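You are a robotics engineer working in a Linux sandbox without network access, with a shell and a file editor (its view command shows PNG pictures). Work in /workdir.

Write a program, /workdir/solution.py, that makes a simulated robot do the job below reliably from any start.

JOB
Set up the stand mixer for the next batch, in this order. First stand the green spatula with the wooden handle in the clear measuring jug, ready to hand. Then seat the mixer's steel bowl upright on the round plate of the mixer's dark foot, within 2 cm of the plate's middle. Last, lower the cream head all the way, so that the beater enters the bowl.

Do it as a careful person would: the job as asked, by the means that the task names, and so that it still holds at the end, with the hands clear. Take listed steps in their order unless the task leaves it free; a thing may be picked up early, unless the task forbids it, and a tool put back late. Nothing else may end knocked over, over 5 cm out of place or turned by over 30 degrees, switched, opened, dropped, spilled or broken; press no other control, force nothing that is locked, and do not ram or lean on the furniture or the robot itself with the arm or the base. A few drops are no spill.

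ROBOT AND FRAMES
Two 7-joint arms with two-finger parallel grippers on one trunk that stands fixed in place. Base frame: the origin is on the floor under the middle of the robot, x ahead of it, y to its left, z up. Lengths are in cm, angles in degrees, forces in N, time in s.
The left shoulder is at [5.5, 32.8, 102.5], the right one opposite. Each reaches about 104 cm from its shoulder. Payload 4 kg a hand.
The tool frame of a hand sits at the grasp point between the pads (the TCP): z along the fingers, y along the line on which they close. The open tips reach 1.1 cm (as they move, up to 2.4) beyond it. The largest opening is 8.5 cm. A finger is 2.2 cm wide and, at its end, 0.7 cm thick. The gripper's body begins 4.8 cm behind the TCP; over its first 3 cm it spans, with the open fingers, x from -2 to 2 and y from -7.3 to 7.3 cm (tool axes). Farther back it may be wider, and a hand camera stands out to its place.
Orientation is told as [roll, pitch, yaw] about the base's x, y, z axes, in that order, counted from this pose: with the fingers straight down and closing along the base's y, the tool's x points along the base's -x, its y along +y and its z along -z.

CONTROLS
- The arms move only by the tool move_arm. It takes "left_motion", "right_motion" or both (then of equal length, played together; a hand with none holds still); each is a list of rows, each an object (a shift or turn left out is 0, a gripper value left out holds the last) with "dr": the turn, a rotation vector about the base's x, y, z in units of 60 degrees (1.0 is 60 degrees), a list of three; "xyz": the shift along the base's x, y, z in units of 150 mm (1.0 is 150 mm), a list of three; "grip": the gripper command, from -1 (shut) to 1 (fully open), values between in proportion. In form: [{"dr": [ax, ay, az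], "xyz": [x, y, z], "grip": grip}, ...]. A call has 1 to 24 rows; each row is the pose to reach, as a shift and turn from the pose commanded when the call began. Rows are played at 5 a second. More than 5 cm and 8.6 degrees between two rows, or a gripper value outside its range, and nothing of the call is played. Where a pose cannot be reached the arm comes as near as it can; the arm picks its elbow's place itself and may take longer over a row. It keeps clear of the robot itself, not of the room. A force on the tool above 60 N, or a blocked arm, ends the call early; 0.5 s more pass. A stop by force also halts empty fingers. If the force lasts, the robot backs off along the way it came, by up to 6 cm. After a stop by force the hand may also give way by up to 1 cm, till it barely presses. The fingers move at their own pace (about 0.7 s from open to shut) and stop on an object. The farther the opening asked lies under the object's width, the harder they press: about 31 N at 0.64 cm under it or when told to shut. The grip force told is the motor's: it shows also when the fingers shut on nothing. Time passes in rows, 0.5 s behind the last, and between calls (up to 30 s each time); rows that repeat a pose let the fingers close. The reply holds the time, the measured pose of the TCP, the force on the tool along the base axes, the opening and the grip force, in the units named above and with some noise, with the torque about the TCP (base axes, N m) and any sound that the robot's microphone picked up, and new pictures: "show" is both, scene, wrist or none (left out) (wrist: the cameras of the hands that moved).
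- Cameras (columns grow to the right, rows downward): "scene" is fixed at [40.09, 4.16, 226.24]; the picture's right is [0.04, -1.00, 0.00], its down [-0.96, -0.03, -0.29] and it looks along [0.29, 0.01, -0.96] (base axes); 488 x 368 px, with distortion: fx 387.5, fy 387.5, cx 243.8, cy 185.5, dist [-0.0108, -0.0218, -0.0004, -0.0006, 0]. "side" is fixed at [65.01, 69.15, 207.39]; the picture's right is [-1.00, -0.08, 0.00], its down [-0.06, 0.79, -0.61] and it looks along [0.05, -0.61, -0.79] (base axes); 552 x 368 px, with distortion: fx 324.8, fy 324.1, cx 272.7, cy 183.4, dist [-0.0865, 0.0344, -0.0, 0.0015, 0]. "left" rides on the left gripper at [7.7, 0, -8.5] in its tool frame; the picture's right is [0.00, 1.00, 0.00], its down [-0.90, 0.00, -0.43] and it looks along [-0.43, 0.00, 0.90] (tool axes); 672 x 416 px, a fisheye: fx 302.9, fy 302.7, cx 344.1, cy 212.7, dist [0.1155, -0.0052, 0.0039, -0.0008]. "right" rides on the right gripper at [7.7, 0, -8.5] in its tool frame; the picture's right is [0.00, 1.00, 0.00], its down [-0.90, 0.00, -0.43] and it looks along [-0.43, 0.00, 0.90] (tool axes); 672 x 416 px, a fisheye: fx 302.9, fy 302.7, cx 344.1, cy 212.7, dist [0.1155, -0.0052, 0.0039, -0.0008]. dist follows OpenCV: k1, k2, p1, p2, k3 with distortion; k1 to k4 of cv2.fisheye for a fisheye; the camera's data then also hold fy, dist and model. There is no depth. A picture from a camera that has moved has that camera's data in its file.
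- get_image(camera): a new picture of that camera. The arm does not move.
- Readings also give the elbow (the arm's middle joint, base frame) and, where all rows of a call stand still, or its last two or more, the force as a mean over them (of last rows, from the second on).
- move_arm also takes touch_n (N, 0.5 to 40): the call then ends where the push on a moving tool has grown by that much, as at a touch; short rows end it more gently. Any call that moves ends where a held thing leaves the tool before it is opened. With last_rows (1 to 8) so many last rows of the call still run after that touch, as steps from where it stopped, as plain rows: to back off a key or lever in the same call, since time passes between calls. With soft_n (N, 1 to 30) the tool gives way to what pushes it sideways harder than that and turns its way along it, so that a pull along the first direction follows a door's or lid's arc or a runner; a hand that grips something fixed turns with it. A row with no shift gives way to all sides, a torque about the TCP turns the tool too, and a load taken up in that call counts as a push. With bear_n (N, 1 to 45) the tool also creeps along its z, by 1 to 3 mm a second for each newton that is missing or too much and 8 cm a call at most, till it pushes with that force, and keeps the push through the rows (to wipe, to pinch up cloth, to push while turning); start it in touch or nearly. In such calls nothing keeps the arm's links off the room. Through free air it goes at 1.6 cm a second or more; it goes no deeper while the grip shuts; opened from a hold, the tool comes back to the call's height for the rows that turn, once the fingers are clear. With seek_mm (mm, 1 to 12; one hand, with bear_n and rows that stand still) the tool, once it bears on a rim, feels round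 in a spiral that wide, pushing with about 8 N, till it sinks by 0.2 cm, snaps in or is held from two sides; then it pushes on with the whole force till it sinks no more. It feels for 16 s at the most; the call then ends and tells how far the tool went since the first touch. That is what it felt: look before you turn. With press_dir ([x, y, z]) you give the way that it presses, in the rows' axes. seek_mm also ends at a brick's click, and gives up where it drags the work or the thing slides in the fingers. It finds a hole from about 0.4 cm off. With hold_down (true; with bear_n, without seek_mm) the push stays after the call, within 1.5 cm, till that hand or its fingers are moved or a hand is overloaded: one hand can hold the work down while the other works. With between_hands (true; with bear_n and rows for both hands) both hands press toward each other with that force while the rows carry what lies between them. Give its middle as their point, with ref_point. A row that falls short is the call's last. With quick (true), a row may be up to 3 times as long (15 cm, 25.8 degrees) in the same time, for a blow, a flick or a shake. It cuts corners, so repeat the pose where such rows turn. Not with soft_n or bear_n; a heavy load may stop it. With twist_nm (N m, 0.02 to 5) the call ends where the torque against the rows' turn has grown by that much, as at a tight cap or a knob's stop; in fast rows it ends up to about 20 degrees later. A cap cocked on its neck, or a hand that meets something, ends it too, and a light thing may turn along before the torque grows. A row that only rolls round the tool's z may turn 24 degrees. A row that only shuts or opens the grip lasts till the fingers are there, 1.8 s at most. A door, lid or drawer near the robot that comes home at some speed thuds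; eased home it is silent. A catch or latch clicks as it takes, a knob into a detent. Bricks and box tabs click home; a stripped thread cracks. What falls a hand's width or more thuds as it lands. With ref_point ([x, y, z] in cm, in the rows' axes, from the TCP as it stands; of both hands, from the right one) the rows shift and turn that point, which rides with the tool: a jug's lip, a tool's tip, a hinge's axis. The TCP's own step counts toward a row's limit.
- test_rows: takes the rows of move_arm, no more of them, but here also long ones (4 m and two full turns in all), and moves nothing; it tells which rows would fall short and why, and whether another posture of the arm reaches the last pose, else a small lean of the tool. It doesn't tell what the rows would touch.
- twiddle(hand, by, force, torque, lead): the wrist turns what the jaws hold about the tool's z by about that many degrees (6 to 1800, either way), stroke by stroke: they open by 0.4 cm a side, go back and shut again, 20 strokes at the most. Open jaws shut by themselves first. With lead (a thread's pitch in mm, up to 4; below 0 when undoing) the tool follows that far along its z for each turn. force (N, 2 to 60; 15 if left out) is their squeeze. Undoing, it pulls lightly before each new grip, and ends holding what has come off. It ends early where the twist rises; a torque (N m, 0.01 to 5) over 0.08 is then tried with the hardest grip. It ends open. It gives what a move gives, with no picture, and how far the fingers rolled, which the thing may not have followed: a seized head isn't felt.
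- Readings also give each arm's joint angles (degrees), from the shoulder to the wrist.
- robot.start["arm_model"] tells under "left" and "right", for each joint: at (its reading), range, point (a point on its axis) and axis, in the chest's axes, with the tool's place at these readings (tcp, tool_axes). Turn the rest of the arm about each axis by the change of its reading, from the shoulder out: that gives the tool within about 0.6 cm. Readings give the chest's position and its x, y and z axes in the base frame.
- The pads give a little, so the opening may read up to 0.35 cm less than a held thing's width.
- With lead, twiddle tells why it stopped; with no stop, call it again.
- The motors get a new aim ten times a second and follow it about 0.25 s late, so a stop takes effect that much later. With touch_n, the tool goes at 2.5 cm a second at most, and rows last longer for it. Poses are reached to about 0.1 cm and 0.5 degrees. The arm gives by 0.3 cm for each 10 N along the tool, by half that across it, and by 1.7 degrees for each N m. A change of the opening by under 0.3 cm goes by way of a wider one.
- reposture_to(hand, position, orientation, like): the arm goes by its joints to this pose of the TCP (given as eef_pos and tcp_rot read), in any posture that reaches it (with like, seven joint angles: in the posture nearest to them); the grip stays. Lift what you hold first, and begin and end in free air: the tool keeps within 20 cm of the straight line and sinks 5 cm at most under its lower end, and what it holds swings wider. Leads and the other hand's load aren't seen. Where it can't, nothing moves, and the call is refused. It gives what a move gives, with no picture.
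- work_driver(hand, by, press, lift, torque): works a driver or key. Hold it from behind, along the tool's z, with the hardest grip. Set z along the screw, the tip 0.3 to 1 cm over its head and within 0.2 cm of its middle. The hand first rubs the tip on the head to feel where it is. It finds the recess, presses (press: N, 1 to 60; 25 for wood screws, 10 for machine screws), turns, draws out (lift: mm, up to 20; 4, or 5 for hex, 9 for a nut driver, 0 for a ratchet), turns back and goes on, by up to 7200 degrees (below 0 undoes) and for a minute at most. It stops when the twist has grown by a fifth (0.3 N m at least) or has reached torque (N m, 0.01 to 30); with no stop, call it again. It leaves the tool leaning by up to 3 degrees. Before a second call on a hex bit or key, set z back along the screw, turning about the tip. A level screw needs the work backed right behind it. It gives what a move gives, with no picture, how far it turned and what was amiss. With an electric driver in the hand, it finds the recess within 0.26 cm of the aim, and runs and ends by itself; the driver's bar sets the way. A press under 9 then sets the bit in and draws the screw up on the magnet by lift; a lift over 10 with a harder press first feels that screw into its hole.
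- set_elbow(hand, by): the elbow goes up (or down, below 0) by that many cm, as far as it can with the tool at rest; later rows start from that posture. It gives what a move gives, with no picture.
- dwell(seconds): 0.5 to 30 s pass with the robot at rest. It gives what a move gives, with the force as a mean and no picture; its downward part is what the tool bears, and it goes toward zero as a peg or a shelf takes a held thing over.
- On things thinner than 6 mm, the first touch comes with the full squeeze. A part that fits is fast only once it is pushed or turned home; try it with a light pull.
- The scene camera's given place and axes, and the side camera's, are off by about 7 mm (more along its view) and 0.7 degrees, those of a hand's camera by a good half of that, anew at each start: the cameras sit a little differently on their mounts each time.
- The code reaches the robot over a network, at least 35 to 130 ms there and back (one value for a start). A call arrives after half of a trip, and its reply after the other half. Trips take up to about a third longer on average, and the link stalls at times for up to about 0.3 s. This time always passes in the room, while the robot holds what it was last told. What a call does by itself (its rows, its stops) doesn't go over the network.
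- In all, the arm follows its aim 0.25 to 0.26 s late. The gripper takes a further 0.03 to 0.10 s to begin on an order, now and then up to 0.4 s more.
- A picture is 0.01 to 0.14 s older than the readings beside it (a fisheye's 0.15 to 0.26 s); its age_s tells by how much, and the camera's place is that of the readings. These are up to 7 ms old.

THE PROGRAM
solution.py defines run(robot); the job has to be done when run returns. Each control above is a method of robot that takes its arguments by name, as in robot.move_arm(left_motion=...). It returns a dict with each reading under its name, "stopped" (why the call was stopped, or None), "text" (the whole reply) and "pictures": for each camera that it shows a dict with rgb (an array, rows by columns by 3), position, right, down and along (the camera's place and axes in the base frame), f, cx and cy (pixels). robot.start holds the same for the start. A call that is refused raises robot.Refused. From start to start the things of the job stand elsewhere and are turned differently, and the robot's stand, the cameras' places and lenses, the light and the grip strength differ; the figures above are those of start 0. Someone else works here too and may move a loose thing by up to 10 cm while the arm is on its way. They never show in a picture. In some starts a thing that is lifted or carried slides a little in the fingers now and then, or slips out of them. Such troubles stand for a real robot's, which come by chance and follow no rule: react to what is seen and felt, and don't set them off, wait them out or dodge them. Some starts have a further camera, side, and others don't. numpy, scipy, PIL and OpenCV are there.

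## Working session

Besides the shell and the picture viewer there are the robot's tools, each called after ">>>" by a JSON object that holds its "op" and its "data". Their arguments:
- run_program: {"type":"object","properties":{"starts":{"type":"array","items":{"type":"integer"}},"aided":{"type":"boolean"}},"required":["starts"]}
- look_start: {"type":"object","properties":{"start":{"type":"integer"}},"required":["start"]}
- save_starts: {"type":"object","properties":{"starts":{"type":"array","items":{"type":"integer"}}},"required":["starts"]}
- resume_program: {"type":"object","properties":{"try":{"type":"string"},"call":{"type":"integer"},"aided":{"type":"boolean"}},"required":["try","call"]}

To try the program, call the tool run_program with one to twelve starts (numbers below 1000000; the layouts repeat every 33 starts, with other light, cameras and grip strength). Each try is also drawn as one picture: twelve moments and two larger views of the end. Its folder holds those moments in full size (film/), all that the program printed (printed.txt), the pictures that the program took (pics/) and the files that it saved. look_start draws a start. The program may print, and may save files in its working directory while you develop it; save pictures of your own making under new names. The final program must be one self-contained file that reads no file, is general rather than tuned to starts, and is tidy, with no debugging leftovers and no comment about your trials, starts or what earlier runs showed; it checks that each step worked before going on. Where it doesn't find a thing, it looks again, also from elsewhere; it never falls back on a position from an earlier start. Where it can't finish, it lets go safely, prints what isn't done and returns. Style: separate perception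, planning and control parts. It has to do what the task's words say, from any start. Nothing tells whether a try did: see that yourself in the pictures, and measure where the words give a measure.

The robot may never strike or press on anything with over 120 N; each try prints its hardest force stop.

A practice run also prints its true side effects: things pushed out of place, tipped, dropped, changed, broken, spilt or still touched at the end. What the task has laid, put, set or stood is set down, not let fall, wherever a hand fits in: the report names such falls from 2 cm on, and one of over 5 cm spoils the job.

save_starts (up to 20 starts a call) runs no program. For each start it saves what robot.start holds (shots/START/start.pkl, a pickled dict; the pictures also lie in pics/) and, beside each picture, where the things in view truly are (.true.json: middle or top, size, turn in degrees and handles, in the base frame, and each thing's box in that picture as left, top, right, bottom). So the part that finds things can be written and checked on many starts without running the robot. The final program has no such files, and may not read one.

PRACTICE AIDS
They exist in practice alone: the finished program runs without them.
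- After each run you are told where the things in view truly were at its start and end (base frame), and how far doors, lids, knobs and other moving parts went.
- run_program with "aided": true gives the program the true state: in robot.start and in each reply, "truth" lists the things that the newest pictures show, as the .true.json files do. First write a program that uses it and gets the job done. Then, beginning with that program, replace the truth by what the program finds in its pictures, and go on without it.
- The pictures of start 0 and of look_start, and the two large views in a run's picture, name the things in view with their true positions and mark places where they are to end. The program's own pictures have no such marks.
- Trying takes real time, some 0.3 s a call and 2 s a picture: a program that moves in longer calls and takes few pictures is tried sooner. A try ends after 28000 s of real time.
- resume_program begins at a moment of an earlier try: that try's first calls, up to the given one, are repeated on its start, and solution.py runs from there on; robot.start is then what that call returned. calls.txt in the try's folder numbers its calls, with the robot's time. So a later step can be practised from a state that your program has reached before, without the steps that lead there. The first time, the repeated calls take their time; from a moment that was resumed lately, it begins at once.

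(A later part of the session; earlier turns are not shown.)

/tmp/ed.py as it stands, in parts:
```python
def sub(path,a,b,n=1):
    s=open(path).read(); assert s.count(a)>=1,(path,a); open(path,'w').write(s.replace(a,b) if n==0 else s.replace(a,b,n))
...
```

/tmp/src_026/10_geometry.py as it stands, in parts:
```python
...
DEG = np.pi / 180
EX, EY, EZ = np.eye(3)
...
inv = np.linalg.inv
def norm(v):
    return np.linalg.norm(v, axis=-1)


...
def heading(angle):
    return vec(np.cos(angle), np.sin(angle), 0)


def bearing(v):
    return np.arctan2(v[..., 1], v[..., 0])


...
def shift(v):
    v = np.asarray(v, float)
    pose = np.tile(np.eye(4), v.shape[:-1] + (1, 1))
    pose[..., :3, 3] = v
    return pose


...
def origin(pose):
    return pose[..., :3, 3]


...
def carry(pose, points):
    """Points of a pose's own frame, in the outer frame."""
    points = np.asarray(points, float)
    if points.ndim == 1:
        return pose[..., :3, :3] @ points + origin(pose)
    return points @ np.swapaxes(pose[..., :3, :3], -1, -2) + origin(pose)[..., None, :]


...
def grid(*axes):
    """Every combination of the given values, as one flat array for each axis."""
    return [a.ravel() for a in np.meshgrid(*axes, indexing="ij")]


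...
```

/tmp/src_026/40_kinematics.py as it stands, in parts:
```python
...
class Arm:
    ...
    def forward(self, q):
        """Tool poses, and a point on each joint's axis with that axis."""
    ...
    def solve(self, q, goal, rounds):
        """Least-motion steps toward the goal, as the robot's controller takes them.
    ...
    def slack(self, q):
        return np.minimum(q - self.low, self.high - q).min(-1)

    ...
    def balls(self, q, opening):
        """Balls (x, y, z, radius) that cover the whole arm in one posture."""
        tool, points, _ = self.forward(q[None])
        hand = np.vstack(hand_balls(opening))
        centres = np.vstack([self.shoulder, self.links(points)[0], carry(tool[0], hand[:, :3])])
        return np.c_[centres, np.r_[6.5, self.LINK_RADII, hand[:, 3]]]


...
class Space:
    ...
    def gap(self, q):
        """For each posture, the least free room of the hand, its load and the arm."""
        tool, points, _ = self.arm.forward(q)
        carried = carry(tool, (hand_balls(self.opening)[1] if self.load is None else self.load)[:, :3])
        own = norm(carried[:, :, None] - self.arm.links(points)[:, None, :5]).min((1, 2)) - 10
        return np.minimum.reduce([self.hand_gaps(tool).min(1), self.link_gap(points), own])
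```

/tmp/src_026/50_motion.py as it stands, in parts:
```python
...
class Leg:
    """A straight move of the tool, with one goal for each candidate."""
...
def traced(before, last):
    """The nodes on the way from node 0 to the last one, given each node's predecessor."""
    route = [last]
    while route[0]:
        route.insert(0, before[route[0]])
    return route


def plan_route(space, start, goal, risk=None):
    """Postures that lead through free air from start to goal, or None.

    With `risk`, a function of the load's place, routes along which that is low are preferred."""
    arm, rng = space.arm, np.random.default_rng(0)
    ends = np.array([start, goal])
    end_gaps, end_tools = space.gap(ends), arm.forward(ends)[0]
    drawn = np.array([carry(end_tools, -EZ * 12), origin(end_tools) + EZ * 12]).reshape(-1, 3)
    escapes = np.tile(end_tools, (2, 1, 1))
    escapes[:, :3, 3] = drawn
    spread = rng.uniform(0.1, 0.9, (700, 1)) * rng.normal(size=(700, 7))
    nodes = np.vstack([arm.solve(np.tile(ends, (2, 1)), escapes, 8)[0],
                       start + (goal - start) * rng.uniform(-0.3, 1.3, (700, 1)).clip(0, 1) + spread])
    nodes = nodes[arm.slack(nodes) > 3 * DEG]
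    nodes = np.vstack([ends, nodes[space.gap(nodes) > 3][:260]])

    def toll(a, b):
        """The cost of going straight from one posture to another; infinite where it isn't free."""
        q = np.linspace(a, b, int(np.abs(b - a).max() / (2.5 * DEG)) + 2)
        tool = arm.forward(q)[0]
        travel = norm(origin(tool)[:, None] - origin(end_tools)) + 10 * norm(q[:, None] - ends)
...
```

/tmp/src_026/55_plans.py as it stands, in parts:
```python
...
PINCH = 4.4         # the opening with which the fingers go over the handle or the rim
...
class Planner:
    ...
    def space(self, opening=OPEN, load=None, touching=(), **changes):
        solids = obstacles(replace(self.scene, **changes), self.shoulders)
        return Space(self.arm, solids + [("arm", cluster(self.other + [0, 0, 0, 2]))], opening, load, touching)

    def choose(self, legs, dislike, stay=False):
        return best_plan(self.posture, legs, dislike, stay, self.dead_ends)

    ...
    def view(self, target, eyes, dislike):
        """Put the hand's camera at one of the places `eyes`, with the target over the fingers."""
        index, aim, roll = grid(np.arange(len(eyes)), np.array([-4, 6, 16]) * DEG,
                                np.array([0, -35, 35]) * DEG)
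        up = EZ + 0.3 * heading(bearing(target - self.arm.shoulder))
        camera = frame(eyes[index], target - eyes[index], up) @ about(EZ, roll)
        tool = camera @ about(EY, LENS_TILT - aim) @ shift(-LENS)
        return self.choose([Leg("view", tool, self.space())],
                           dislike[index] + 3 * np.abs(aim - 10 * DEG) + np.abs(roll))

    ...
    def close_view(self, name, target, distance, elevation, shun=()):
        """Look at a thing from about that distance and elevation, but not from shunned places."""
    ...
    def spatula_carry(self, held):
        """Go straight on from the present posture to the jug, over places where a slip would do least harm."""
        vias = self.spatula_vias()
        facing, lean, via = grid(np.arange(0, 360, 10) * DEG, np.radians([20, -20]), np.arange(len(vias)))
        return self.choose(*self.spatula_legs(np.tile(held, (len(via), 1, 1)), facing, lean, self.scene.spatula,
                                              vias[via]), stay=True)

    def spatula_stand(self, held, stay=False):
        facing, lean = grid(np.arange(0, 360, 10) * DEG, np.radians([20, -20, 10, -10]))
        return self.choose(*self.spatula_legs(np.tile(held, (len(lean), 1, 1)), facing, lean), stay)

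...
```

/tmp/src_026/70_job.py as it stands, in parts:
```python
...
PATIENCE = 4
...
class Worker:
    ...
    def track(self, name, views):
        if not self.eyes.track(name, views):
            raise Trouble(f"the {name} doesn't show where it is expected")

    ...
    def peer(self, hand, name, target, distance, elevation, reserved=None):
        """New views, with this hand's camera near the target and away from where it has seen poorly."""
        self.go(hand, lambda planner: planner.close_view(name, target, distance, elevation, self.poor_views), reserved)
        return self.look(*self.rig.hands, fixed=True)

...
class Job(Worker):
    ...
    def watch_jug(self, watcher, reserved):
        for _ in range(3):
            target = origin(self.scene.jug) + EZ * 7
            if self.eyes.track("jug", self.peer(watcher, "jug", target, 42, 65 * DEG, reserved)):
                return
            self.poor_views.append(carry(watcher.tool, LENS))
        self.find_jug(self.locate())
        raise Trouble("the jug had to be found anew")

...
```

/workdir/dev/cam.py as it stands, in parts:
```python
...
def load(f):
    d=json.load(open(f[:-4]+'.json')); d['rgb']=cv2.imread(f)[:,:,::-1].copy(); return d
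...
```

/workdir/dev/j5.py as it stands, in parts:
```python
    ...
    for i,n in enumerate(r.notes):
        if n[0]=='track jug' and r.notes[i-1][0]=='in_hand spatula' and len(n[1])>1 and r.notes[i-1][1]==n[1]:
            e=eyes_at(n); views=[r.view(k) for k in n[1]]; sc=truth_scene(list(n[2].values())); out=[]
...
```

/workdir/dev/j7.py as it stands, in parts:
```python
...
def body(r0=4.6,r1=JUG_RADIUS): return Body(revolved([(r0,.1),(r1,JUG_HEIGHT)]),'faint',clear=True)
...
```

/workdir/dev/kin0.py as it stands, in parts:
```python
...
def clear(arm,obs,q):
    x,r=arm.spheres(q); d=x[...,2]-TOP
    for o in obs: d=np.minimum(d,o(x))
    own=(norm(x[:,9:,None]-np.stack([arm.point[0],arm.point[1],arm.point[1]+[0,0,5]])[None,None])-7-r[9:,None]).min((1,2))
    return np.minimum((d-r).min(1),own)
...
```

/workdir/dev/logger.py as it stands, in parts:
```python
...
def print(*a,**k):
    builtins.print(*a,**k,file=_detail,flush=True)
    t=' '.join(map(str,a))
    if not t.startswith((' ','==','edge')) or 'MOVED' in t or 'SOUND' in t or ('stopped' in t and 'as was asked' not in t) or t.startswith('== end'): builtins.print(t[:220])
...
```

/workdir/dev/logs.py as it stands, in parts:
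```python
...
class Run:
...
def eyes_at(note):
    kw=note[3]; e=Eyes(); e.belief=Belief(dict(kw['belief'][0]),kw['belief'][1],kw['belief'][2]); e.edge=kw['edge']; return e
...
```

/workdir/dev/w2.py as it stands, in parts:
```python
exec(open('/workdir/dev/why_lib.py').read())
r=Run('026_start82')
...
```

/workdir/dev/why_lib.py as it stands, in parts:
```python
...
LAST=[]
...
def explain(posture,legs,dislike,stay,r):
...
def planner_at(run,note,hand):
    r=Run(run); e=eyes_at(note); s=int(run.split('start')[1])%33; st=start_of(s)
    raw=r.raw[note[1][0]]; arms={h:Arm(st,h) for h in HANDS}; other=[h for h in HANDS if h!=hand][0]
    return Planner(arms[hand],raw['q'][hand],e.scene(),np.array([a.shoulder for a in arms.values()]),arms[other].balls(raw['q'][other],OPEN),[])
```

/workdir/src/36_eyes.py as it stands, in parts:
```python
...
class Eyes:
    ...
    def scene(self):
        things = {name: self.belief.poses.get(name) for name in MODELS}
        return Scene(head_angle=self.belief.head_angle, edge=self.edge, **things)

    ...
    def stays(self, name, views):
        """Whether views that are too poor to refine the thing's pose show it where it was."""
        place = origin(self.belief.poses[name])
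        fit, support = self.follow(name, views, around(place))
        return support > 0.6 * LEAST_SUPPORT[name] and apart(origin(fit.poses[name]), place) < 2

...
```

```bash
cd /workdir; cat src/40_kinematics.py; cat dev/sim.py; cat dev/simall.sh
```

```text
# ======================================================================================
# Planning: the arms and the room
# ======================================================================================

OPEN = 8.5
WRIST = vec(0, 0, -31)
LENS = vec(7.7, 0, -8.5)
LENS_TILT = 25.5 * DEG


def finger_reach(opening):
    """How far the fingertips stand out beyond the TCP."""
    return 2.4 - 1.3 * (opening / OPEN) ** 2


def hand_balls(opening):
    """Balls (x, y, z, radius) that cover the pads, and the rest of the hand, in the tool frame."""
    half, tip = opening / 2, finger_reach(opening)
    pads = [(x, side * (half + 0.35), tip - back, 0.6)
            for side in (-1, 1) for x in (-0.6, 0.6) for back in (0.55, 2.0, 3.2)]
    body = [(0, 0, -8.8, 2.8), (0, 0, -12, 4.2), (0, 0, -16.5, 4.2), (0, 0, -21, 4.2), (0, 0, -26, 4.8),
            (-4.2, 0, -10.5, 3.1), (8, 0, -10, 2.4), (5.3, 0, -11.5, 1.7)]
    for side in (-1, 1):
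        body += [(0, side * (half + 1.3), tip - 5.0, 1.6), (0, side * (half / 2 + 3.4), -6.9, 1.9),
                 (0, side * 4.9, -9.8, 2.1), (5.6, side * 2.6, -16, 2.8)]
    return np.array(pads), np.array(body)


class Arm:
    """The kinematics of one arm, for many postures at a time."""

    LINK_RADII = np.array([5.5, 5.5, 5.5, 6.5, 5.5, 5.0, 4.5, 5.5])

    def __init__(self, start, hand):
        model = start["arm_model"][hand]
        chest, axes = np.array(start["chest position"]), np.array(start["chest axes"])
        self.hand = hand
        self.reading = np.radians(model["at"])
        self.low, self.high = np.radians(model["range"]).T.copy()
        self.low[3] = 12 * DEG      # a straight elbow leaves nothing for corrections
        self.points = chest + np.array(model["point"]) @ axes
        self.axes = unit(np.array(model["axis"]) @ axes)
        self.cross = np.array([np.cross(np.eye(3), axis) for axis in self.axes])
        tool_axes = np.array(model["tool_axes"]) @ axes
        self.tool = frame(chest + np.array(model["tcp"]) @ axes, tool_axes[2], tool_axes[0])
        self.shoulder = self.points[1] * [1, 1, 0] + EZ * chest[2]

    def forward(self, q):
        """Tool poses, and a point on each joint's axis with that axis."""
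        turn, move = np.tile(np.eye(3), (len(q), 1, 1)), np.zeros((len(q), 3))
        points, axes = np.empty((2, len(q), 7, 3))
        for i, cross in enumerate(self.cross):
            angle = (q[:, i] - self.reading[i])[:, None, None]
            points[:, i], axes[:, i] = turn @ self.points[i] + move, turn @ self.axes[i]
            turn = turn @ (np.eye(3) + np.sin(angle) * cross + (1 - np.cos(angle)) * (cross @ cross))
            move = points[:, i] - turn @ self.points[i]
        chain = shift(move)
        chain[:, :3, :3] = turn
        return chain @ self.tool, points, axes

    def solve(self, q, goal, rounds):
        """Least-motion steps toward the goal, as the robot's controller takes them.

        Returns the postures and whether each has arrived."""
        for done in range(rounds + 1):
            tool, points, axes = self.forward(q)
            move, rotvec = difference(tool, goal)
            error = np.concatenate([move / 100, rotvec * 0.3], 1)
            if done == rounds:
                return q, norm(error) < 1.5e-3
            columns = np.concatenate([np.cross(axes, origin(tool)[:, None] - points) / 100, axes * 0.3], 2)
            gram = np.swapaxes(columns, 1, 2) @ columns + 5e-5 * np.eye(6)
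            step = (columns @ np.linalg.solve(gram, error[..., None]))[..., 0]
            step /= np.maximum(1, 2 * np.abs(step).max(1, keepdims=True))
            q = np.clip(q + step, self.low + 4 * DEG, self.high - 4 * DEG)

    @cached_property
    def samples(self):
        """Random postures with the elbow up and the hand in front, and their tool poses."""
        q = np.random.default_rng(0).uniform(self.low + 10 * DEG, self.high - 10 * DEG, (120000, 7))
        q = q[(np.abs(q[:, 0]) < 140 * DEG) & (np.abs(q[:, 1]) < 80 * DEG)]
        tool, points, _ = self.forward(q)
        usual = ((points[:, 3, 2] > self.shoulder[2] + 10) & (points[:, 5, 2] > WORKTOP + 12)
                 & (points[:, 5, 0] > -10) & (tool[:, 2, 2] < 0.4))
        return q[usual], tool[usual]

    def seeds(self, goals, count):
        """For each goal, the sampled postures whose tool poses are nearest to it."""
        def key(tool):
            return np.c_[carry(tool, WRIST) / 25, tool[:, :3, 2], tool[:, :3, 0] / 2]
        q, tool = self.samples
        return q[cKDTree(key(tool)).query(key(goals), count)[1]]

    def reaches(self, tool):
        return np.abs(norm(carry(tool, WRIST) - self.shoulder) - 50) < 23

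    def slack(self, q):
        return np.minimum(q - self.low, self.high - q).min(-1)

    def links(self, points):
        """Centres of balls along the upper arm and the forearm."""
        part = np.array([0.25, 0.5, 0.75, 1.0])[:, None]
        return np.concatenate([points[:, a, None] * (1 - part) + points[:, b, None] * part
                               for a, b in ((1, 3), (3, 5))], 1)

    def balls(self, q, opening):
        """Balls (x, y, z, radius) that cover the whole arm in one posture."""
        tool, points, _ = self.forward(q[None])
        hand = np.vstack(hand_balls(opening))
        centres = np.vstack([self.shoulder, self.links(points)[0], carry(tool[0], hand[:, :3])])
        return np.c_[centres, np.r_[6.5, self.LINK_RADII, hand[:, 3]]]


def box(pose, low, high, rounding=0.0):
    """The distance function of a box between two corners in a pose's frame."""
    low, high = np.array(low, float), np.array(high, float)
    back, half = shift(-(low + high) / 2) @ inv(pose), (high - low) / 2 - rounding

    def distance(points):
        out = np.abs(points @ back[:3, :3].T + back[:3, 3]) - half
        x, y, z = out[..., 0], out[..., 1], out[..., 2]
        outside = np.sqrt(np.maximum(x, 0) ** 2 + np.maximum(y, 0) ** 2 + np.maximum(z, 0) ** 2)
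        return outside + np.minimum(np.maximum(np.maximum(x, y), z), 0) - rounding
    return distance


def shell(pose, profile):
    """The distance function of a round wall whose profile is a line of (radius, height) points."""
    back, profile = inv(pose), np.array(profile, float)

    def distance(points):
        local = points @ back[:3, :3].T + back[:3, 3]
        r, z = np.hypot(local[..., 0], local[..., 1]), local[..., 2]
        gaps = []
        for (r0, z0), (dr, dz) in zip(profile, np.diff(profile, axis=0)):
            t = np.clip(((r - r0) * dr + (z - z0) * dz) / (dr * dr + dz * dz), 0, 1)
            gaps.append(np.hypot(r - r0 - t * dr, z - z0 - t * dz))
        return np.minimum.reduce(gaps)
    return distance


def cluster(balls):
    """The distance function of a set of balls."""
    centres, radii = balls[:, :3], balls[:, 3]

    def distance(points):
        square = (points ** 2).sum(-1)[..., None] - 2 * points @ centres.T + (centres ** 2).sum(-1)
        return (np.sqrt(np.maximum(square, 0)) - radii).min(-1)
    return distance


def placed(pose, balls):
    centres = carry(pose, balls[:, :3])
    return np.concatenate([centres, np.broadcast_to(balls[:, 3:], centres[..., :1].shape)], -1)


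def underside(pose, balls):
    return (placed(pose, balls) @ [0, 0, 1, -1]).min(-1)


SPATULA_BALLS = np.array([(x, 0, 0, 1.0) for x in np.arange(-12.4, 4, 2.0)]
                         + [(x, y, 0, 1.0) for x in (5, 7.5, 10, 12.4) for y in (-1.8, 1.8)])
BOWL_BALLS = np.array([(*BELLY, BELLY[2])] + [(*point, 0.8) for point in circle(9.3, 14.3, 16)[:-1]]
                      + [(12, y, z, 1.7) for y in (-2.5, 2.5) for z in (8, 11.5)])
LOADS = {"spatula": SPATULA_BALLS, "bowl": BOWL_BALLS}


def obstacles(scene, shoulders):
    """(name, distance function) for all that the arms have to keep clear of, each other aside."""
    found = [("worktop", lambda points: points[..., 2] - WORKTOP),
             ("mast", box(np.eye(4), (-32, -8, 80), (-2, 8, 150))),
             ("mast", box(np.eye(4), (-32, -12, 145), (6, 12, 185)))]
    extents = []
    if scene.mixer is not None:
        head = head_pose(scene.mixer, scene.head_angle)
        found += [("foot", box(scene.mixer, (-10.5, -12.3, -2), (24, 12.3, 4), 1)),
                  ("column", box(scene.mixer, (12.4, -5.6, 0), (22.5, 5.6, 23), 1)),
                  ("head", box(head, (-27.6, -6.3, 0), (2.7, 6.3, 11.9), 1.2)),
                  ("dial", box(head, (-8, -9, 3), (-2, -5, 8.5))),
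                  ("hub", box(head, (-25, -4.5, -2.5), (-16, 4.5, 2), 2)),
                  ("beater", box(head, (-21, -5.8, -14), (-20, 5.8, -5.6), 0.5)),
                  ("beater", box(head, (-21, -2.5, -16.6), (-20, 2.5, 0), 0.5)),
                  ("bar", box(head, (-30.8, -4.1, 5), (-27, 4.1, 6.2), 0.5))]
        extents.append(placed(scene.mixer, np.array([(0, 0, 0, 11), (12, 0, 0, 11), (24.5, 0, 0, 6)])))
    if scene.bowl is not None:
        found += [("bowl", shell(scene.bowl, [(0, 0.5), (4.5, 0.5), (9, 5.5), (BOWL_RADIUS, BOWL_HEIGHT)])),
                  ("bowl handle", box(scene.bowl, (9.5, -1.5, 6), (13.9, 1.5, 13.5), 0.5))]
        extents.append(placed(scene.bowl, np.array([(0, 0, 0, 10.0)])))
    if scene.jug is not None:
        berth = scene.jug_berth
        found += [("jug", shell(scene.jug, [(0, 0), (4.6, 0), (JUG_RADIUS + 0.3, JUG_HEIGHT)])),
                  ("jug handle", shell(scene.jug, [(berth, 4), (berth, 12.5), (berth - 1.4, 13.6), (5.5, 13.6)]))]
        extents.append(placed(scene.jug, np.array([(0, 0, 0, 6.0)])))
    elif scene.edge is not None:
        found.append(("unseen", box(scene.edge, (0, -300, -9), (300, 300, JUG_HEIGHT + 1))))
    if scene.spatula is not None:
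        found += [("spatula", box(scene.spatula, (-SPATULA_HALF, -1, -0.7), (3.5, 1, 0.7))),
                  ("spatula", box(scene.spatula, (3.5, -2.7, -0.7), (SPATULA_HALF, 2.7, 0.7)))]
        extents.append(placed(scene.spatula, SPATULA_BALLS))
    if scene.bag is not None:
        found += [("bag", box(scene.bag, (-8, -14, 0), (8, 14, 31))),
                  ("bag", box(scene.bag, (-9, -7, 28), (9, 7, 42)))]
        extents.append(placed(scene.bag, np.array([(0, 0, 0, 6.0)])))
    if scene.mixer is None or scene.edge is None:
        found.append(("unseen", lambda points: 52 - apart(points[..., None, :], shoulders).min(-1)))
    else:
        # Only the stretch of worktop that the things and the robot span is known to be free.
        local = placed(inv(scene.edge), np.vstack(extents))
        sides = carry(inv(scene.edge), shoulders)[:, 1]
        depth = max((local[:, 0] + local[:, 3]).max() + 2, 50)
        left = max((local[:, 1] + local[:, 3]).max() + 20, sides.max() + 36)
        right = min((local[:, 1] - local[:, 3]).min() - 20, sides.min() - 36)
        found += [("beyond", box(scene.edge, (depth, -300, -99), (300, 300, 300))),
                  ("beyond", box(scene.edge, (-18, left, -99), (300, 300, 300))),
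                  ("beyond", box(scene.edge, (-18, -300, -99), (300, right, 300)))]
    return found


@dataclass
class Space:
    """The surroundings of one arm during a move, with the state of its hand."""
    arm: Arm
    solids: list
    opening: float = OPEN
    load: np.ndarray = None     # balls in the tool frame; one set, or one for each candidate
    touching: tuple = ()        # names of solids that the pads and the load may come up to

    PAD_GAP, HAND_GAP, LINK_GAP = 0.1, 0.6, 2.0

    def hand_gaps(self, tool, pick=slice(None)):
        """For each tool pose, the free room at the pads, around the load and around the hand."""
        pads, body = hand_balls(self.opening)
        load = pads[:1] if self.load is None else self.load if self.load.ndim == 2 else self.load[pick]
        centres = np.concatenate([carry(tool, balls[..., :3]) for balls in (pads, load, body)], 1)
        first, second = len(pads), len(pads) + load.shape[-2]
        room = np.full(centres.shape[:2], 50.0)
        for name, distance in self.solids:
            part = slice(second if name in self.touching else 0, None)
            room[:, part] = np.minimum(room[:, part], distance(centres[:, part]))
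        return np.c_[(room[:, :first] - pads[:, 3]).min(1) - self.PAD_GAP,
                     (room[:, first:second] - load[..., 3]).min(1) - self.PAD_GAP,
                     (room[:, second:] - body[:, 3]).min(1) - self.HAND_GAP]

    def link_gap(self, points):
        """For each posture, the free room around the arm, which also stays over small clutter."""
        links = self.arm.links(points)
        room = np.minimum.reduce([links[..., 2] - WORKTOP] + [distance(links) for _, distance in self.solids])
        return np.minimum((room - Arm.LINK_RADII).min(1) - self.LINK_GAP,
                          links[:, 2:, 2].min(1) - (WORKTOP + 13))

    def gap(self, q):
        """For each posture, the least free room of the hand, its load and the arm."""
        tool, points, _ = self.arm.forward(q)
        carried = carry(tool, (hand_balls(self.opening)[1] if self.load is None else self.load)[:, :3])
        own = norm(carried[:, :, None] - self.arm.links(points)[:, None, :5]).min((1, 2)) - 10
        return np.minimum.reduce([self.hand_gaps(tool).min(1), self.link_gap(points), own])
"""Kinematic stand-in: planning only. usage: sim.py mode first last [variants]"""
exec(open('/workdir/dev/lib.py').read())
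import copy, builtins
VERB=int(os.environ.get('V',0))
def print(*a,**k):
    if VERB or str(a[0]).startswith(('Trouble','Not','#')): builtins.print(*a,**k,flush=True)
class W: pass
def clear_of(sc,name,pose):
    sh=np.array([[5.5,32.8,102],[5.5,-32.8,102]])
    s2=replace(sc,**{name:None},edge=None)
    balls=placed(pose,{'spatula':SPATULA_BALLS,'bowl':BOWL_BALLS,'jug':np.array([(0,0,z,5.8) for z in (5,10)]+[(9,0,8,1.5)])}[name])
    g=min((d(balls[:,:3])-balls[:,3]).min() for n,d in obstacles(s2,sh) if n not in('worktop','unseen','jug handle'))
    x=carry(inv(sc.edge),origin(pose))[0]
    return g>0 and {'spatula':1,'bowl':6,'jug':6}[name]<x<52
class SimHand(Hand):
    def __init__(s,robot,name,readings): Hand0.__init__(s,robot,name,readings); s.q=np.radians(robot.start[name+'_joint angles']); s.op=8.5
    tool=property(lambda s:s.arm.forward(s.q[None])[0][0]); posture=property(lambda s:s.q); opening=property(lambda s:s.op)
    def grip(s,o):
        s.op=o
        if o==0:
            if norm(carry(head_pose(W.sc.mixer,W.sc.head_angle),BAR)-origin(s.tool))<1.6: s.op=1.1
            for n,w in(('spatula',1.8),('bowl',.7)):
                l=carry(inv(getattr(W.sc,n)),origin(s.tool))
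                if (n=='spatula' and abs(l[1])<2 and abs(l[2])<4 and abs(l[0])<13) or (n=='bowl' and abs(norm(l[:2])-9.8)<1.5 and l[2]<15):
                    W.hold=(s,n,inv(s.tool)@getattr(W.sc,n)); s.op=w
                    if n=='bowl':
                        ax=unit(np.cross(EZ,origin(W.sc.bowl)-origin(s.tool))); g=origin(s.tool); W.sag=inv(s.tool)@shift(g)@about(ax,W.rng.uniform(2,12)*DEG)@shift(-g)@s.tool
        elif W.hold and W.hold[0] is s:
            n=W.hold[1]; W.hold=None; p=getattr(W.sc,n)
            if n=='bowl' and p[2,2]<.9:
                W.sc.bowl=standing(*carry(p,BELLY)[:2],W.rng.uniform(0,7),.6)@shift(BELLY)@about(EY,PROPPED)@shift(-BELLY); print('# PROPPED',end=' ')
            elif n=='bowl': W.sc.bowl=standing(*carry(p,BELLY)[:2],yaw_of(p),PLATE_TOP if off_centre(p,W.sc.mixer)<6 else 0)
            elif abs(p[2,0])<.5: W.sc.spatula=standing(*origin(p)[:2],yaw_of(p),.65)
    def moved(s):
        W.steps+=1
        if W.hold and W.hold[0] is s:
            _,n,h=W.hold
            if n=='bowl' and W.sag is not None: W.hold=(s,n,W.sag@h); W.sag=None; h=W.hold[2]
            setattr(W.sc,n,s.tool@h)
            if n=='bowl' and getattr(W,'hang',0) and origin(s.tool@h)[2]>95.5 and W.rng.random()<.15:
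                W.hang=0; W.hold=(s,n,inv(s.tool)@slipped(s.tool@h,s.tool,-EZ*3.4,-EX*30)); W.sc.bowl=s.tool@W.hold[2]; print('# HANG at %.0f'%off_centre(W.sc.bowl,W.sc.mixer),end=' '); return
            if n==W.slip and W.rng.random()<(.06 if n=='spatula' else .03):
                p=s.tool@h
                for k in range(200):
                    new=standing(*(origin(p)[:2]+W.rng.normal(size=2)*(3+k/10)),yaw_of(p)+W.rng.normal()*.5,.65 if n=='spatula' else 0)
                    if clear_of(W.sc,n,new): break
                print('  SLIP',n,origin(p),origin(new),yaw_of(new)/DEG); setattr(W.sc,n,new); W.hold=None; s.op=0; W.slip=None; raise Trouble('slipped')
        n=W.mover
        if n and norm(origin(s.tool)-origin(getattr(W.sc,n))-EZ*(0 if n=='spatula' else 15))<(25 if n=='jug' else 17):
            for k in range(50):
                new=shift(heading(W.rng.uniform(0,7))*W.rng.uniform(6,10))@getattr(W.sc,n)@about(EZ,W.rng.normal()*.2)
                if clear_of(W.sc,n,new): print('  MOVE',n,origin(new)); setattr(W.sc,n,new); break
            W.mover=None
    def feel(s,poses,touch,pace=1):
        for a,b in zip([s.tool]+poses,poses):
            m,r=difference(a,b); n=int(max(norm(m)/(.5 if m[2]<-.9*norm(m) else 2),norm(r)/.1))+1
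            for k in range(1,n+1):
                s.q,ok=s.arm.solve(s.q[None],between(a,b,k/n)[None],4); s.q=s.q[0]; s.moved()
                if W.hold and W.hold[0] is s and m[2]<-.9*norm(m):
                    p=getattr(W.sc,W.hold[1])
                    low=min(carry(p,SPATULA_TIP)[2]-.4,origin(p)[2]-.6) if W.hold[1]=='spatula' else underside(p,BOWL_BALLS)-(PLATE_TOP if off_centre(p,W.sc.mixer)<6 else 0)
                    if low<WORKTOP: return True
                if s.op==1.1:
                    l=carry(inv(W.sc.mixer),carry(s.tool,EZ*1.))-HINGE; W.sc.head_angle=max(0,np.arctan2(l[2],-l[0])-np.arctan2(BAR[2],-BAR[0]))
                    if W.sc.head_angle==0: return True
        return False
    def hop(s,q,splits=2):
        q0=s.q; W.hops+=1
        for t in (.33,.66,1): s.q=q0+(q-q0)*t; s.moved()
Hand0=Hand; Hand=SimHand
Rig.look=lambda s,*a,**k:[1]; Rig.first_views=lambda s:[1]
class Eyes:
    def __init__(s): s.s=Scene()
    def scene(s): return s.s
    def focus(s,v): return origin(W.sc.mixer)+EZ*10
    def track(s,n,v,place=None):
        setattr(s.s,n,shift(W.rng.normal(size=3)*[.05,.05,0])@getattr(W.sc,n)); return True
    find=track
    def spot_jug(s,v,p): return s.track('jug',v)
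    def stays(s,n,v): return apart(origin(getattr(s.s,n)),origin(getattr(W.sc,n)))<2
    def map_room(s,v): s.s.edge=W.sc.edge; s.s.bag=W.sc.bag
    def jug_places(s,v): return [origin(W.sc.jug)]
    def put(s,n,p): setattr(s.s,n,p)
    def see_bowl_handle(s,v): pass
    def in_hand(s,n,p,t,v): return getattr(W.sc,n)
    def see_head(s,v): s.s.head_angle=W.sc.head_angle
class R: pass
def room(s):
    import re
    f=glob.glob(f'runs/*_start{s}/detail.txt')+glob.glob(f'runs/*_start{s}/printed.txt')
    for g in f:
        m=re.search(r'edge \[([^\]]*)\] (\S+) bag \(array\(\[([^\]]*)\]',open(g).read())
        if m: e=[float(x) for x in m[1].split()]; b=[float(x) for x in m[3].split(',')]; y=float(m[2])*DEG; return standing(*e[:2],y),standing(*b[:2],y)
    return standing(50,0),standing(92,-56)
_go=Worker.go
def go(self,hand,planning,reserved=None):
    try: return _go(self,hand,planning,reserved)
    except Trouble:
        import traceback; p=planning(self.planner(hand,reserved))
        print('#   go failed',hand.name,[f.name for f in traceback.extract_stack()[-4:-1]],'plan',p and round(p.cost,1),end=' '); raise
Worker.go=go
_br=Planner.put_back
def br(self,hold,stay=False):
    p=_br(self,hold,stay)
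    print('# back',hold.name,'straight' if stay else 'route',p and round(p.cost,1),end=' '); return p
Planner.put_back=br
_pu=Worker.pick_up
def pu(self,hand,name,planning):
    _pu(self,hand,name,planning)
    if name=='bowl': print('# %s tilt %.0f'%(hand.name,np.arccos(-inv(self.hold.held)[2,2])/DEG),end=' ')
Worker.pick_up=pu
ATTEMPTS=6
if __name__=='__main__':
  mode=sys.argv[1]
  for seed in map(int,sys.argv[2:]):
    s=seed%100; robot=R(); robot.start=start_of(s); W.sc=truth_scene(things_of(s)); W.sc.edge,W.sc.bag=room(s)
    W.rng=np.random.default_rng(seed); W.hold=None; W.steps=W.hops=0; W.sag=None
    W.slip=W.rng.choice(['spatula','spatula','bowl']) if 's' in mode else None; W.mover=W.rng.choice(['spatula','jug','bowl']) if 'm' in mode else None
    W.hang='h' in mode; t=time.time(); print('# seed',seed,W.slip,W.mover,end=' '); run(robot); print('#  hops',W.hops,'%.0fs'%(time.time()-t))
#!/bin/bash
# simall.sh mode offset
cd /workdir; export OMP_NUM_THREADS=1
python3 dev/sim.py $1 $(seq $2 2 $(($2+22))) > /tmp/a.txt 2>&1 &
python3 dev/sim.py $1 $(seq $(($2+1)) 2 $(($2+22))) > /tmp/b.txt 2>&1; wait
cat /tmp/a.txt /tmp/b.txt | uniq -c | cut -c6-200
```

```bash
cd /workdir; cat > dev/w3.py <<'E'
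exec(open('/workdir/dev/why_lib.py').read())
run='026_start70'; r=Run(run)
note=[n for n in r.notes if n[0]=='in_hand spatula' and n[1][0]==31][0]
raw=r.raw[31]; e=eyes_at(note); name,pose,tool=note[3]['args']
R=planner_at(run,note,'right'); L=planner_at(run,note,'left'); R.scene=L.scene=replace(R.scene,spatula=pose)
plan=R.spatula_carry(inv(tool)@pose); print('carry',plan and plan.cost)
plan=plan or R.spatula_stand(inv(tool)@pose)
coming=[R.arm.balls(q,PINCH)+[0,0,0,3] for q in plan.postures[::4]]
L2=replace(L,other=np.vstack([R.arm.balls(R.posture,1.8)]+coming),dead_ends=[])
L.other=R.arm.balls(R.posture,1.8)
for k in range(5):
    LAST.clear(); p=L2.close_view('jug',origin(R.scene.jug)+EZ*7,42,65*DEG)
    if not p: explain(*LAST[0]); break
    t=time.time(); route=plan_route(L.space(),L.posture,p.postures[0]); print(k,p.cost,origin(p.poses['view']),np.degrees(p.postures[0]).round(),route is not None,L.space().gap(np.array([L.posture,p.postures[0]])),time.time()-t)
    L2.dead_ends.append(p.postures[0])
print(np.degrees(L.posture).round(),origin(raw['tools']['left']),origin(raw['tools']['right']))
E
OMP_NUM_THREADS=1 python3 dev/w3.py
```

```text
carry None
0 14.479940904527538 [ 75.87 -11.64 109.88] [  14.   59.    4.   43.   97.  -67. -124.] False [12.19  0.42] 1.3997175693511963
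1 14.534590380107902 [ 75.87 -11.64 109.88] [ 15.  59.   8.  43. -86.  69.  57.] True [12.19  0.42] 0.43385815620422363
2 14.751558799888073 [ 75.87 -11.64 109.88] [ -4.  73. -74.  42.  -1.  48.  32.] False [12.19  0.42] 1.1017224788665771
3 15.437989896961561 [ 75.87 -11.64 109.88] [  29.   65.   56.   44. -125.   87.   51.] True [12.19  0.42] 0.18545770645141602
4 17.065369238065177 [ 74.72 -10.13 109.24] [   2.   79. -104.   25.   38.   70.   19.] False [12.19  0.19] 1.108325719833374
[ -99.   47. -158.  115.   52.   49.  -37.] [ 38.13  21.45 130.17] [ 58.98 -18.55  98.35]
```

```bash
cd /workdir; cat > dev/route2.py <<'E'
def plan_route2(space, start, goal, risk=None):
    """Postures that lead through free air from start to goal, or None.

    With `risk`, a function of the load's place, routes along which that is low are preferred."""
    arm, rng = space.arm, np.random.default_rng(0)
    ends = np.array([start, goal])
    end_gaps, end_tools = space.gap(ends), arm.forward(ends)[0]
    end, back, up, inward = grid([0, 1], [0, 6, 14], [0, 12, 25], [0, 12, 28])
    homeward = heading(bearing(arm.shoulder - origin(end_tools[end])))
    escapes = shift(np.outer(up, EZ) + homeward * inward[:, None]) @ end_tools[end] @ shift(-np.outer(back, EZ))
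    spread = rng.uniform(0.1, 0.9, (700, 1)) * rng.normal(size=(700, 7))
    nodes = np.vstack([arm.solve(ends[end], escapes, 8)[0],
                       start + (goal - start) * rng.uniform(-0.3, 1.3, (700, 1)).clip(0, 1) + spread])
    nodes = nodes[arm.slack(nodes) > 3 * DEG]
    nodes = np.vstack([ends, nodes[space.gap(nodes) > 3][:260]])

    def toll(a, b):
        """The cost of going straight from one posture to another; infinite where it isn't free."""
        q = np.linspace(a, b, int(np.abs(b - a).max() / (2.5 * DEG)) + 2)
        tool = arm.forward(q)[0]
        travel = norm(origin(tool)[:, None] - origin(end_tools)) + 10 * norm(q[:, None] - ends)
        wanted, gap = (end_gaps - 0.4 + 0.15 * travel).min(1), space.gap(q)
        if (gap < np.minimum(wanted, 1.5)).any():
            return np.inf
        danger = risk(carry(tool, space.load[:, :3].mean(0))).mean() if risk else 0
        return norm(b - a) * (1 + danger) + np.maximum(np.minimum(wanted, 4) - gap, 0).max() + 0.2

    # Stretches are checked only when the cheapest route takes them; unchecked ones grow dearer with time.
    tolls, known = norm(nodes[:, None] - nodes) + 0.2, np.zeros((len(nodes), len(nodes)), bool)
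    for attempt in range(800):
        lengths, before = dijkstra(np.where(known, tolls, tolls * (1 + attempt / 80)), indices=0,
                                   return_predecessors=True)
        if np.isinf(lengths[1]):
            print('disconnected',attempt)
            break
        route = traced(before, 1)
        fresh = [pair for pair in zip(route, route[1:]) if not known[pair]]
        if not fresh:
            return nodes[route]
        for a, b in fresh:
            tolls[a, b] = tolls[b, a] = toll(nodes[a], nodes[b])
            known[a, b] = known[b, a] = True
    return None
E
sed -i 's#^for k in range(5):#exec(open("dev/route2.py").read()); plan_route=plan_route2\nfor k in range(8):#' dev/w3.py; OMP_NUM_THREADS=1 python3 dev/w3.py
```

```text
carry None
disconnected 261
0 14.479940904527538 [ 75.87 -11.64 109.88] [  14.   59.    4.   43.   97.  -67. -124.] False [12.19  0.42] 1.6589045524597168
1 14.534590380107902 [ 75.87 -11.64 109.88] [ 15.  59.   8.  43. -86.  69.  57.] True [12.19  0.42] 0.5254220962524414
disconnected 242
2 14.751558799888073 [ 75.87 -11.64 109.88] [ -4.  73. -74.  42.  -1.  48.  32.] False [12.19  0.42] 1.354827642440796
3 15.437989896961561 [ 75.87 -11.64 109.88] [  29.   65.   56.   44. -125.   87.   51.] True [12.19  0.42] 0.2606847286224365
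disconnected 245
4 17.065369238065177 [ 74.72 -10.13 109.24] [   2.   79. -104.   25.   38.   70.   19.] False [12.19  0.19] 1.4950499534606934
5 17.37537310543312 [ 66.12  22.9  130.86] [-37.  50. -65.  39. -25.  85.  61.] True [12.19  7.11] 0.07233881950378418
disconnected 254
6 17.57331935129592 [ 74.72 -10.13 109.24] [  18.   65.   31.   27.   84.  -84. -137.] False [12.19  0.19] 1.7625892162322998
7 17.668269479130974 [ 66.65  21.38 132.04] [ -37.   45.  -49.   51.  130.  -80. -105.] True [12.19  8.55] 0.06679224967956543
[ -99.   47. -158.  115.   52.   49.  -37.] [ 38.13  21.45 130.17] [ 58.98 -18.55  98.35]
```

```bash
cd /workdir; cat /tmp/ed.py; python3 - <<'E'
exec(open('/tmp/ed.py').read())
sub('src/55_plans.py','''        return self.choose([Leg("view", tool, self.space())],
                           dislike[index] + 3 * np.abs(aim - 10 * DEG) + np.abs(roll))''','''        return self.choose([Leg("view", tool, replace(self.space(), margin=2.0))],
                           dislike[index] + 3 * np.abs(aim - 10 * DEG) + np.abs(roll))''')
sub('src/40_kinematics.py','''    touching: tuple = ()        # names of solids that the pads and the load may come up to
''','''    touching: tuple = ()        # names of solids that the pads and the load may come up to
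    margin: float = 0.0         # further room that the hand leaves around itself
''')
sub('src/40_kinematics.py','''(room[:, second:] - body[:, 3]).min(1) - self.HAND_GAP]''','''(room[:, second:] - body[:, 3]).min(1) - self.HAND_GAP] - self.margin''')
sub('src/50_motion.py','''    drawn = np.array([carry(end_tools, -EZ * 12), origin(end_tools) + EZ * 12]).reshape(-1, 3)
    escapes = np.tile(end_tools, (2, 1, 1))
    escapes[:, :3, 3] = drawn
    spread = rng.uniform(0.1, 0.9, (700, 1)) * rng.normal(size=(700, 7))
    nodes = np.vstack([arm.solve(np.tile(ends, (2, 1)), escapes, 8)[0],
''','''    end, back, up, inward = grid([0, 1], [0, 6, 14], [0, 12, 25], [0, 12, 28])
    away = np.outer(up, EZ) + heading(bearing(arm.shoulder - origin(end_tools[end]))) * inward[:, None]
    escapes = shift(away) @ end_tools[end] @ shift(-np.outer(back, EZ))
    spread = rng.uniform(0.1, 0.9, (700, 1)) * rng.normal(size=(700, 7))
    nodes = np.vstack([arm.solve(ends[end], escapes, 8)[0],
''')
sub('src/50_motion.py','nodes[space.gap(nodes) > 3][:260]','nodes[space.gap(nodes) > 2.5][:280]')
sub('src/70_job.py','''            target = origin(self.scene.jug) + EZ * 7
            if self.eyes.track("jug", self.peer(watcher, "jug", target, 42, 65 * DEG, reserved)):
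                return
''','''            views = self.peer(watcher, "jug", origin(self.scene.jug) + EZ * 7, 42, 65 * DEG, reserved)
            if self.eyes.track("jug", views) or (len(self.poor_views) >= PATIENCE and self.eyes.stays("jug", views)):
                return
''')
E
sed -i 's#^exec(open("dev/route2.py").*##' dev/w3.py; OMP_NUM_THREADS=1 python3 dev/w3.py;  dev/simall.sh sm 100
```

```text
def sub(path,a,b,n=1):
    s=open(path).read(); assert s.count(a)>=1,(path,a); open(path,'w').write(s.replace(a,b) if n==0 else s.replace(a,b,n))
def cut(path,a,b,new):
    s=open(path).read(); i=s.index(a); j=s.index(b,i) if b else len(s); open(path,'w').write(s[:i]+new+s[j:])
carry None
0 17.01096894793052 [ 66.12  22.9  130.86] [-37.  50. -65.  39. -25.  85.  61.] True [12.19  7.11] 0.06029939651489258
1 17.25471660164579 [ 66.12  22.9  130.86] [ -33.   68. -128.   40.   39.   87.   37.] True [12.19  4.31] 0.3352184295654297
2 17.665873342277674 [ 66.65  21.38 132.04] [ -37.   45.  -49.   51.  130.  -80. -105.] True [12.19  8.55] 0.06814908981323242
3 17.811034466986385 [ 66.12  22.9  130.86] [-20.  41.  -3.  41. -73. 101.  74.] True [12.19  8.22] 0.037909746170043945
4 18.070826453034442 [ 66.12  22.9  130.86] [145. -44. 140.  42. -48.  92.  70.] True [12.19  8.21] 0.039504051208496094
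5 18.162698026140387 [ 66.12  22.9  130.86] [ 147.  -43.  147.   42.  127.  -94. -109.] True [12.19  8.22] 0.11002254486083984
6 18.16414254049463 [ 63.88  21.93 131.91] [ -16.   27.    5.   58.  108.  -91. -134.] True [12.19 11.57] 0.038840293884277344
7 18.498054119965072 [ 62.45  23.26 131.45] [136. -51.  83.  45.  10.  86.   9.] True [12.19  5.13] 0.08544135093688965
[ -99.   47. -158.  115.   52.   49.  -37.] [ 38.13  21.45 130.17] [ 58.98 -18.55  98.35]
 1 # seed 100 bowl bowl # left tilt 37 Trouble: slipped.
 1 # left tilt 30 #  hops 64 14s
 1 # seed 102 spatula spatula Trouble: slipped.
 1 # left tilt 30 #  hops 82 14s
 1 # seed 104 bowl bowl # left tilt 30 #  hops 49 11s
 1 # seed 106 spatula bowl Trouble: slipped.
 1 # back spatula straight 0.2 Trouble: the spatula can't be stood in the jug with this grip.
 1 # left tilt 30 #  hops 71 12s
 1 # seed 108 spatula bowl Trouble: slipped.
 1 # left tilt 30 #  hops 87 16s
 1 # seed 110 spatula bowl #   go failed left ['lower_spatula', 'watch_jug', 'peer'] plan None Trouble: the left arm can't get to where it is needed.
 5 #   go failed left ['lower_spatula', 'watch_jug', 'peer'] plan None Trouble: the left arm can't get to where it is needed.
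 1 # back spatula straight 1.3 Not done: stand the spatula in the jug; seat the bowl on the plate; lower the head
 1 #  hops 16 9s
 1 # seed 112 spatula spatula Trouble: slipped.
 1 # left tilt 37 #  hops 86 14s
 1 # seed 114 spatula bowl Trouble: slipped.
 1 # left tilt 45 #  hops 52 12s
 1 # seed 116 spatula spatula Trouble: slipped.
 1 # left tilt 30 #  hops 72 16s
 1 # seed 118 spatula bowl Trouble: slipped.
 1 # left tilt 30 #  hops 91 15s
 1 # seed 120 spatula bowl Trouble: slipped.
 1 # left tilt 30 #  hops 62 13s
 1 # seed 122 bowl bowl # left tilt 30 Trouble: slipped.
 1 # left tilt 30 #  hops 70 14s
 1 # seed 101 spatula bowl Trouble: slipped.
 1 # back spatula straight 0.1 Trouble: the spatula can't be stood in the jug with this grip.
 1 # left tilt 30 #  hops 71 16s
 1 # seed 103 spatula spatula Trouble: slipped.
 1 # left tilt 30 #  hops 72 15s
 1 # seed 105 spatula jug Trouble: slipped.
 1 # left tilt 30 #  hops 77 13s
 1 # seed 107 spatula jug Trouble: slipped.
 1 # left tilt 30 #  hops 68 12s
 1 # seed 109 spatula jug Trouble: slipped.
 1 # left tilt 30 #  hops 77 15s
 1 # seed 111 spatula spatula Trouble: slipped.
 1 # back spatula straight 0.1 Trouble: the spatula can't be stood in the jug with this grip.
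 1 # left tilt 30 #  hops 91 19s
 1 # seed 113 spatula spatula # back spatula straight 0.1 Trouble: slipped.
 1 # left tilt 30 #  hops 74 13s
 1 # seed 115 spatula bowl Trouble: slipped.
 1 # left tilt 30 #  hops 66 13s
 1 # seed 117 spatula bowl Trouble: slipped.
 1 # left tilt 37 #  hops 65 12s
 1 # seed 119 spatula bowl Trouble: slipped.
 1 # left tilt 30 #  hops 68 13s
 1 # seed 121 spatula jug Trouble: slipped.
 1 # left tilt 37 #  hops 76 13s
```

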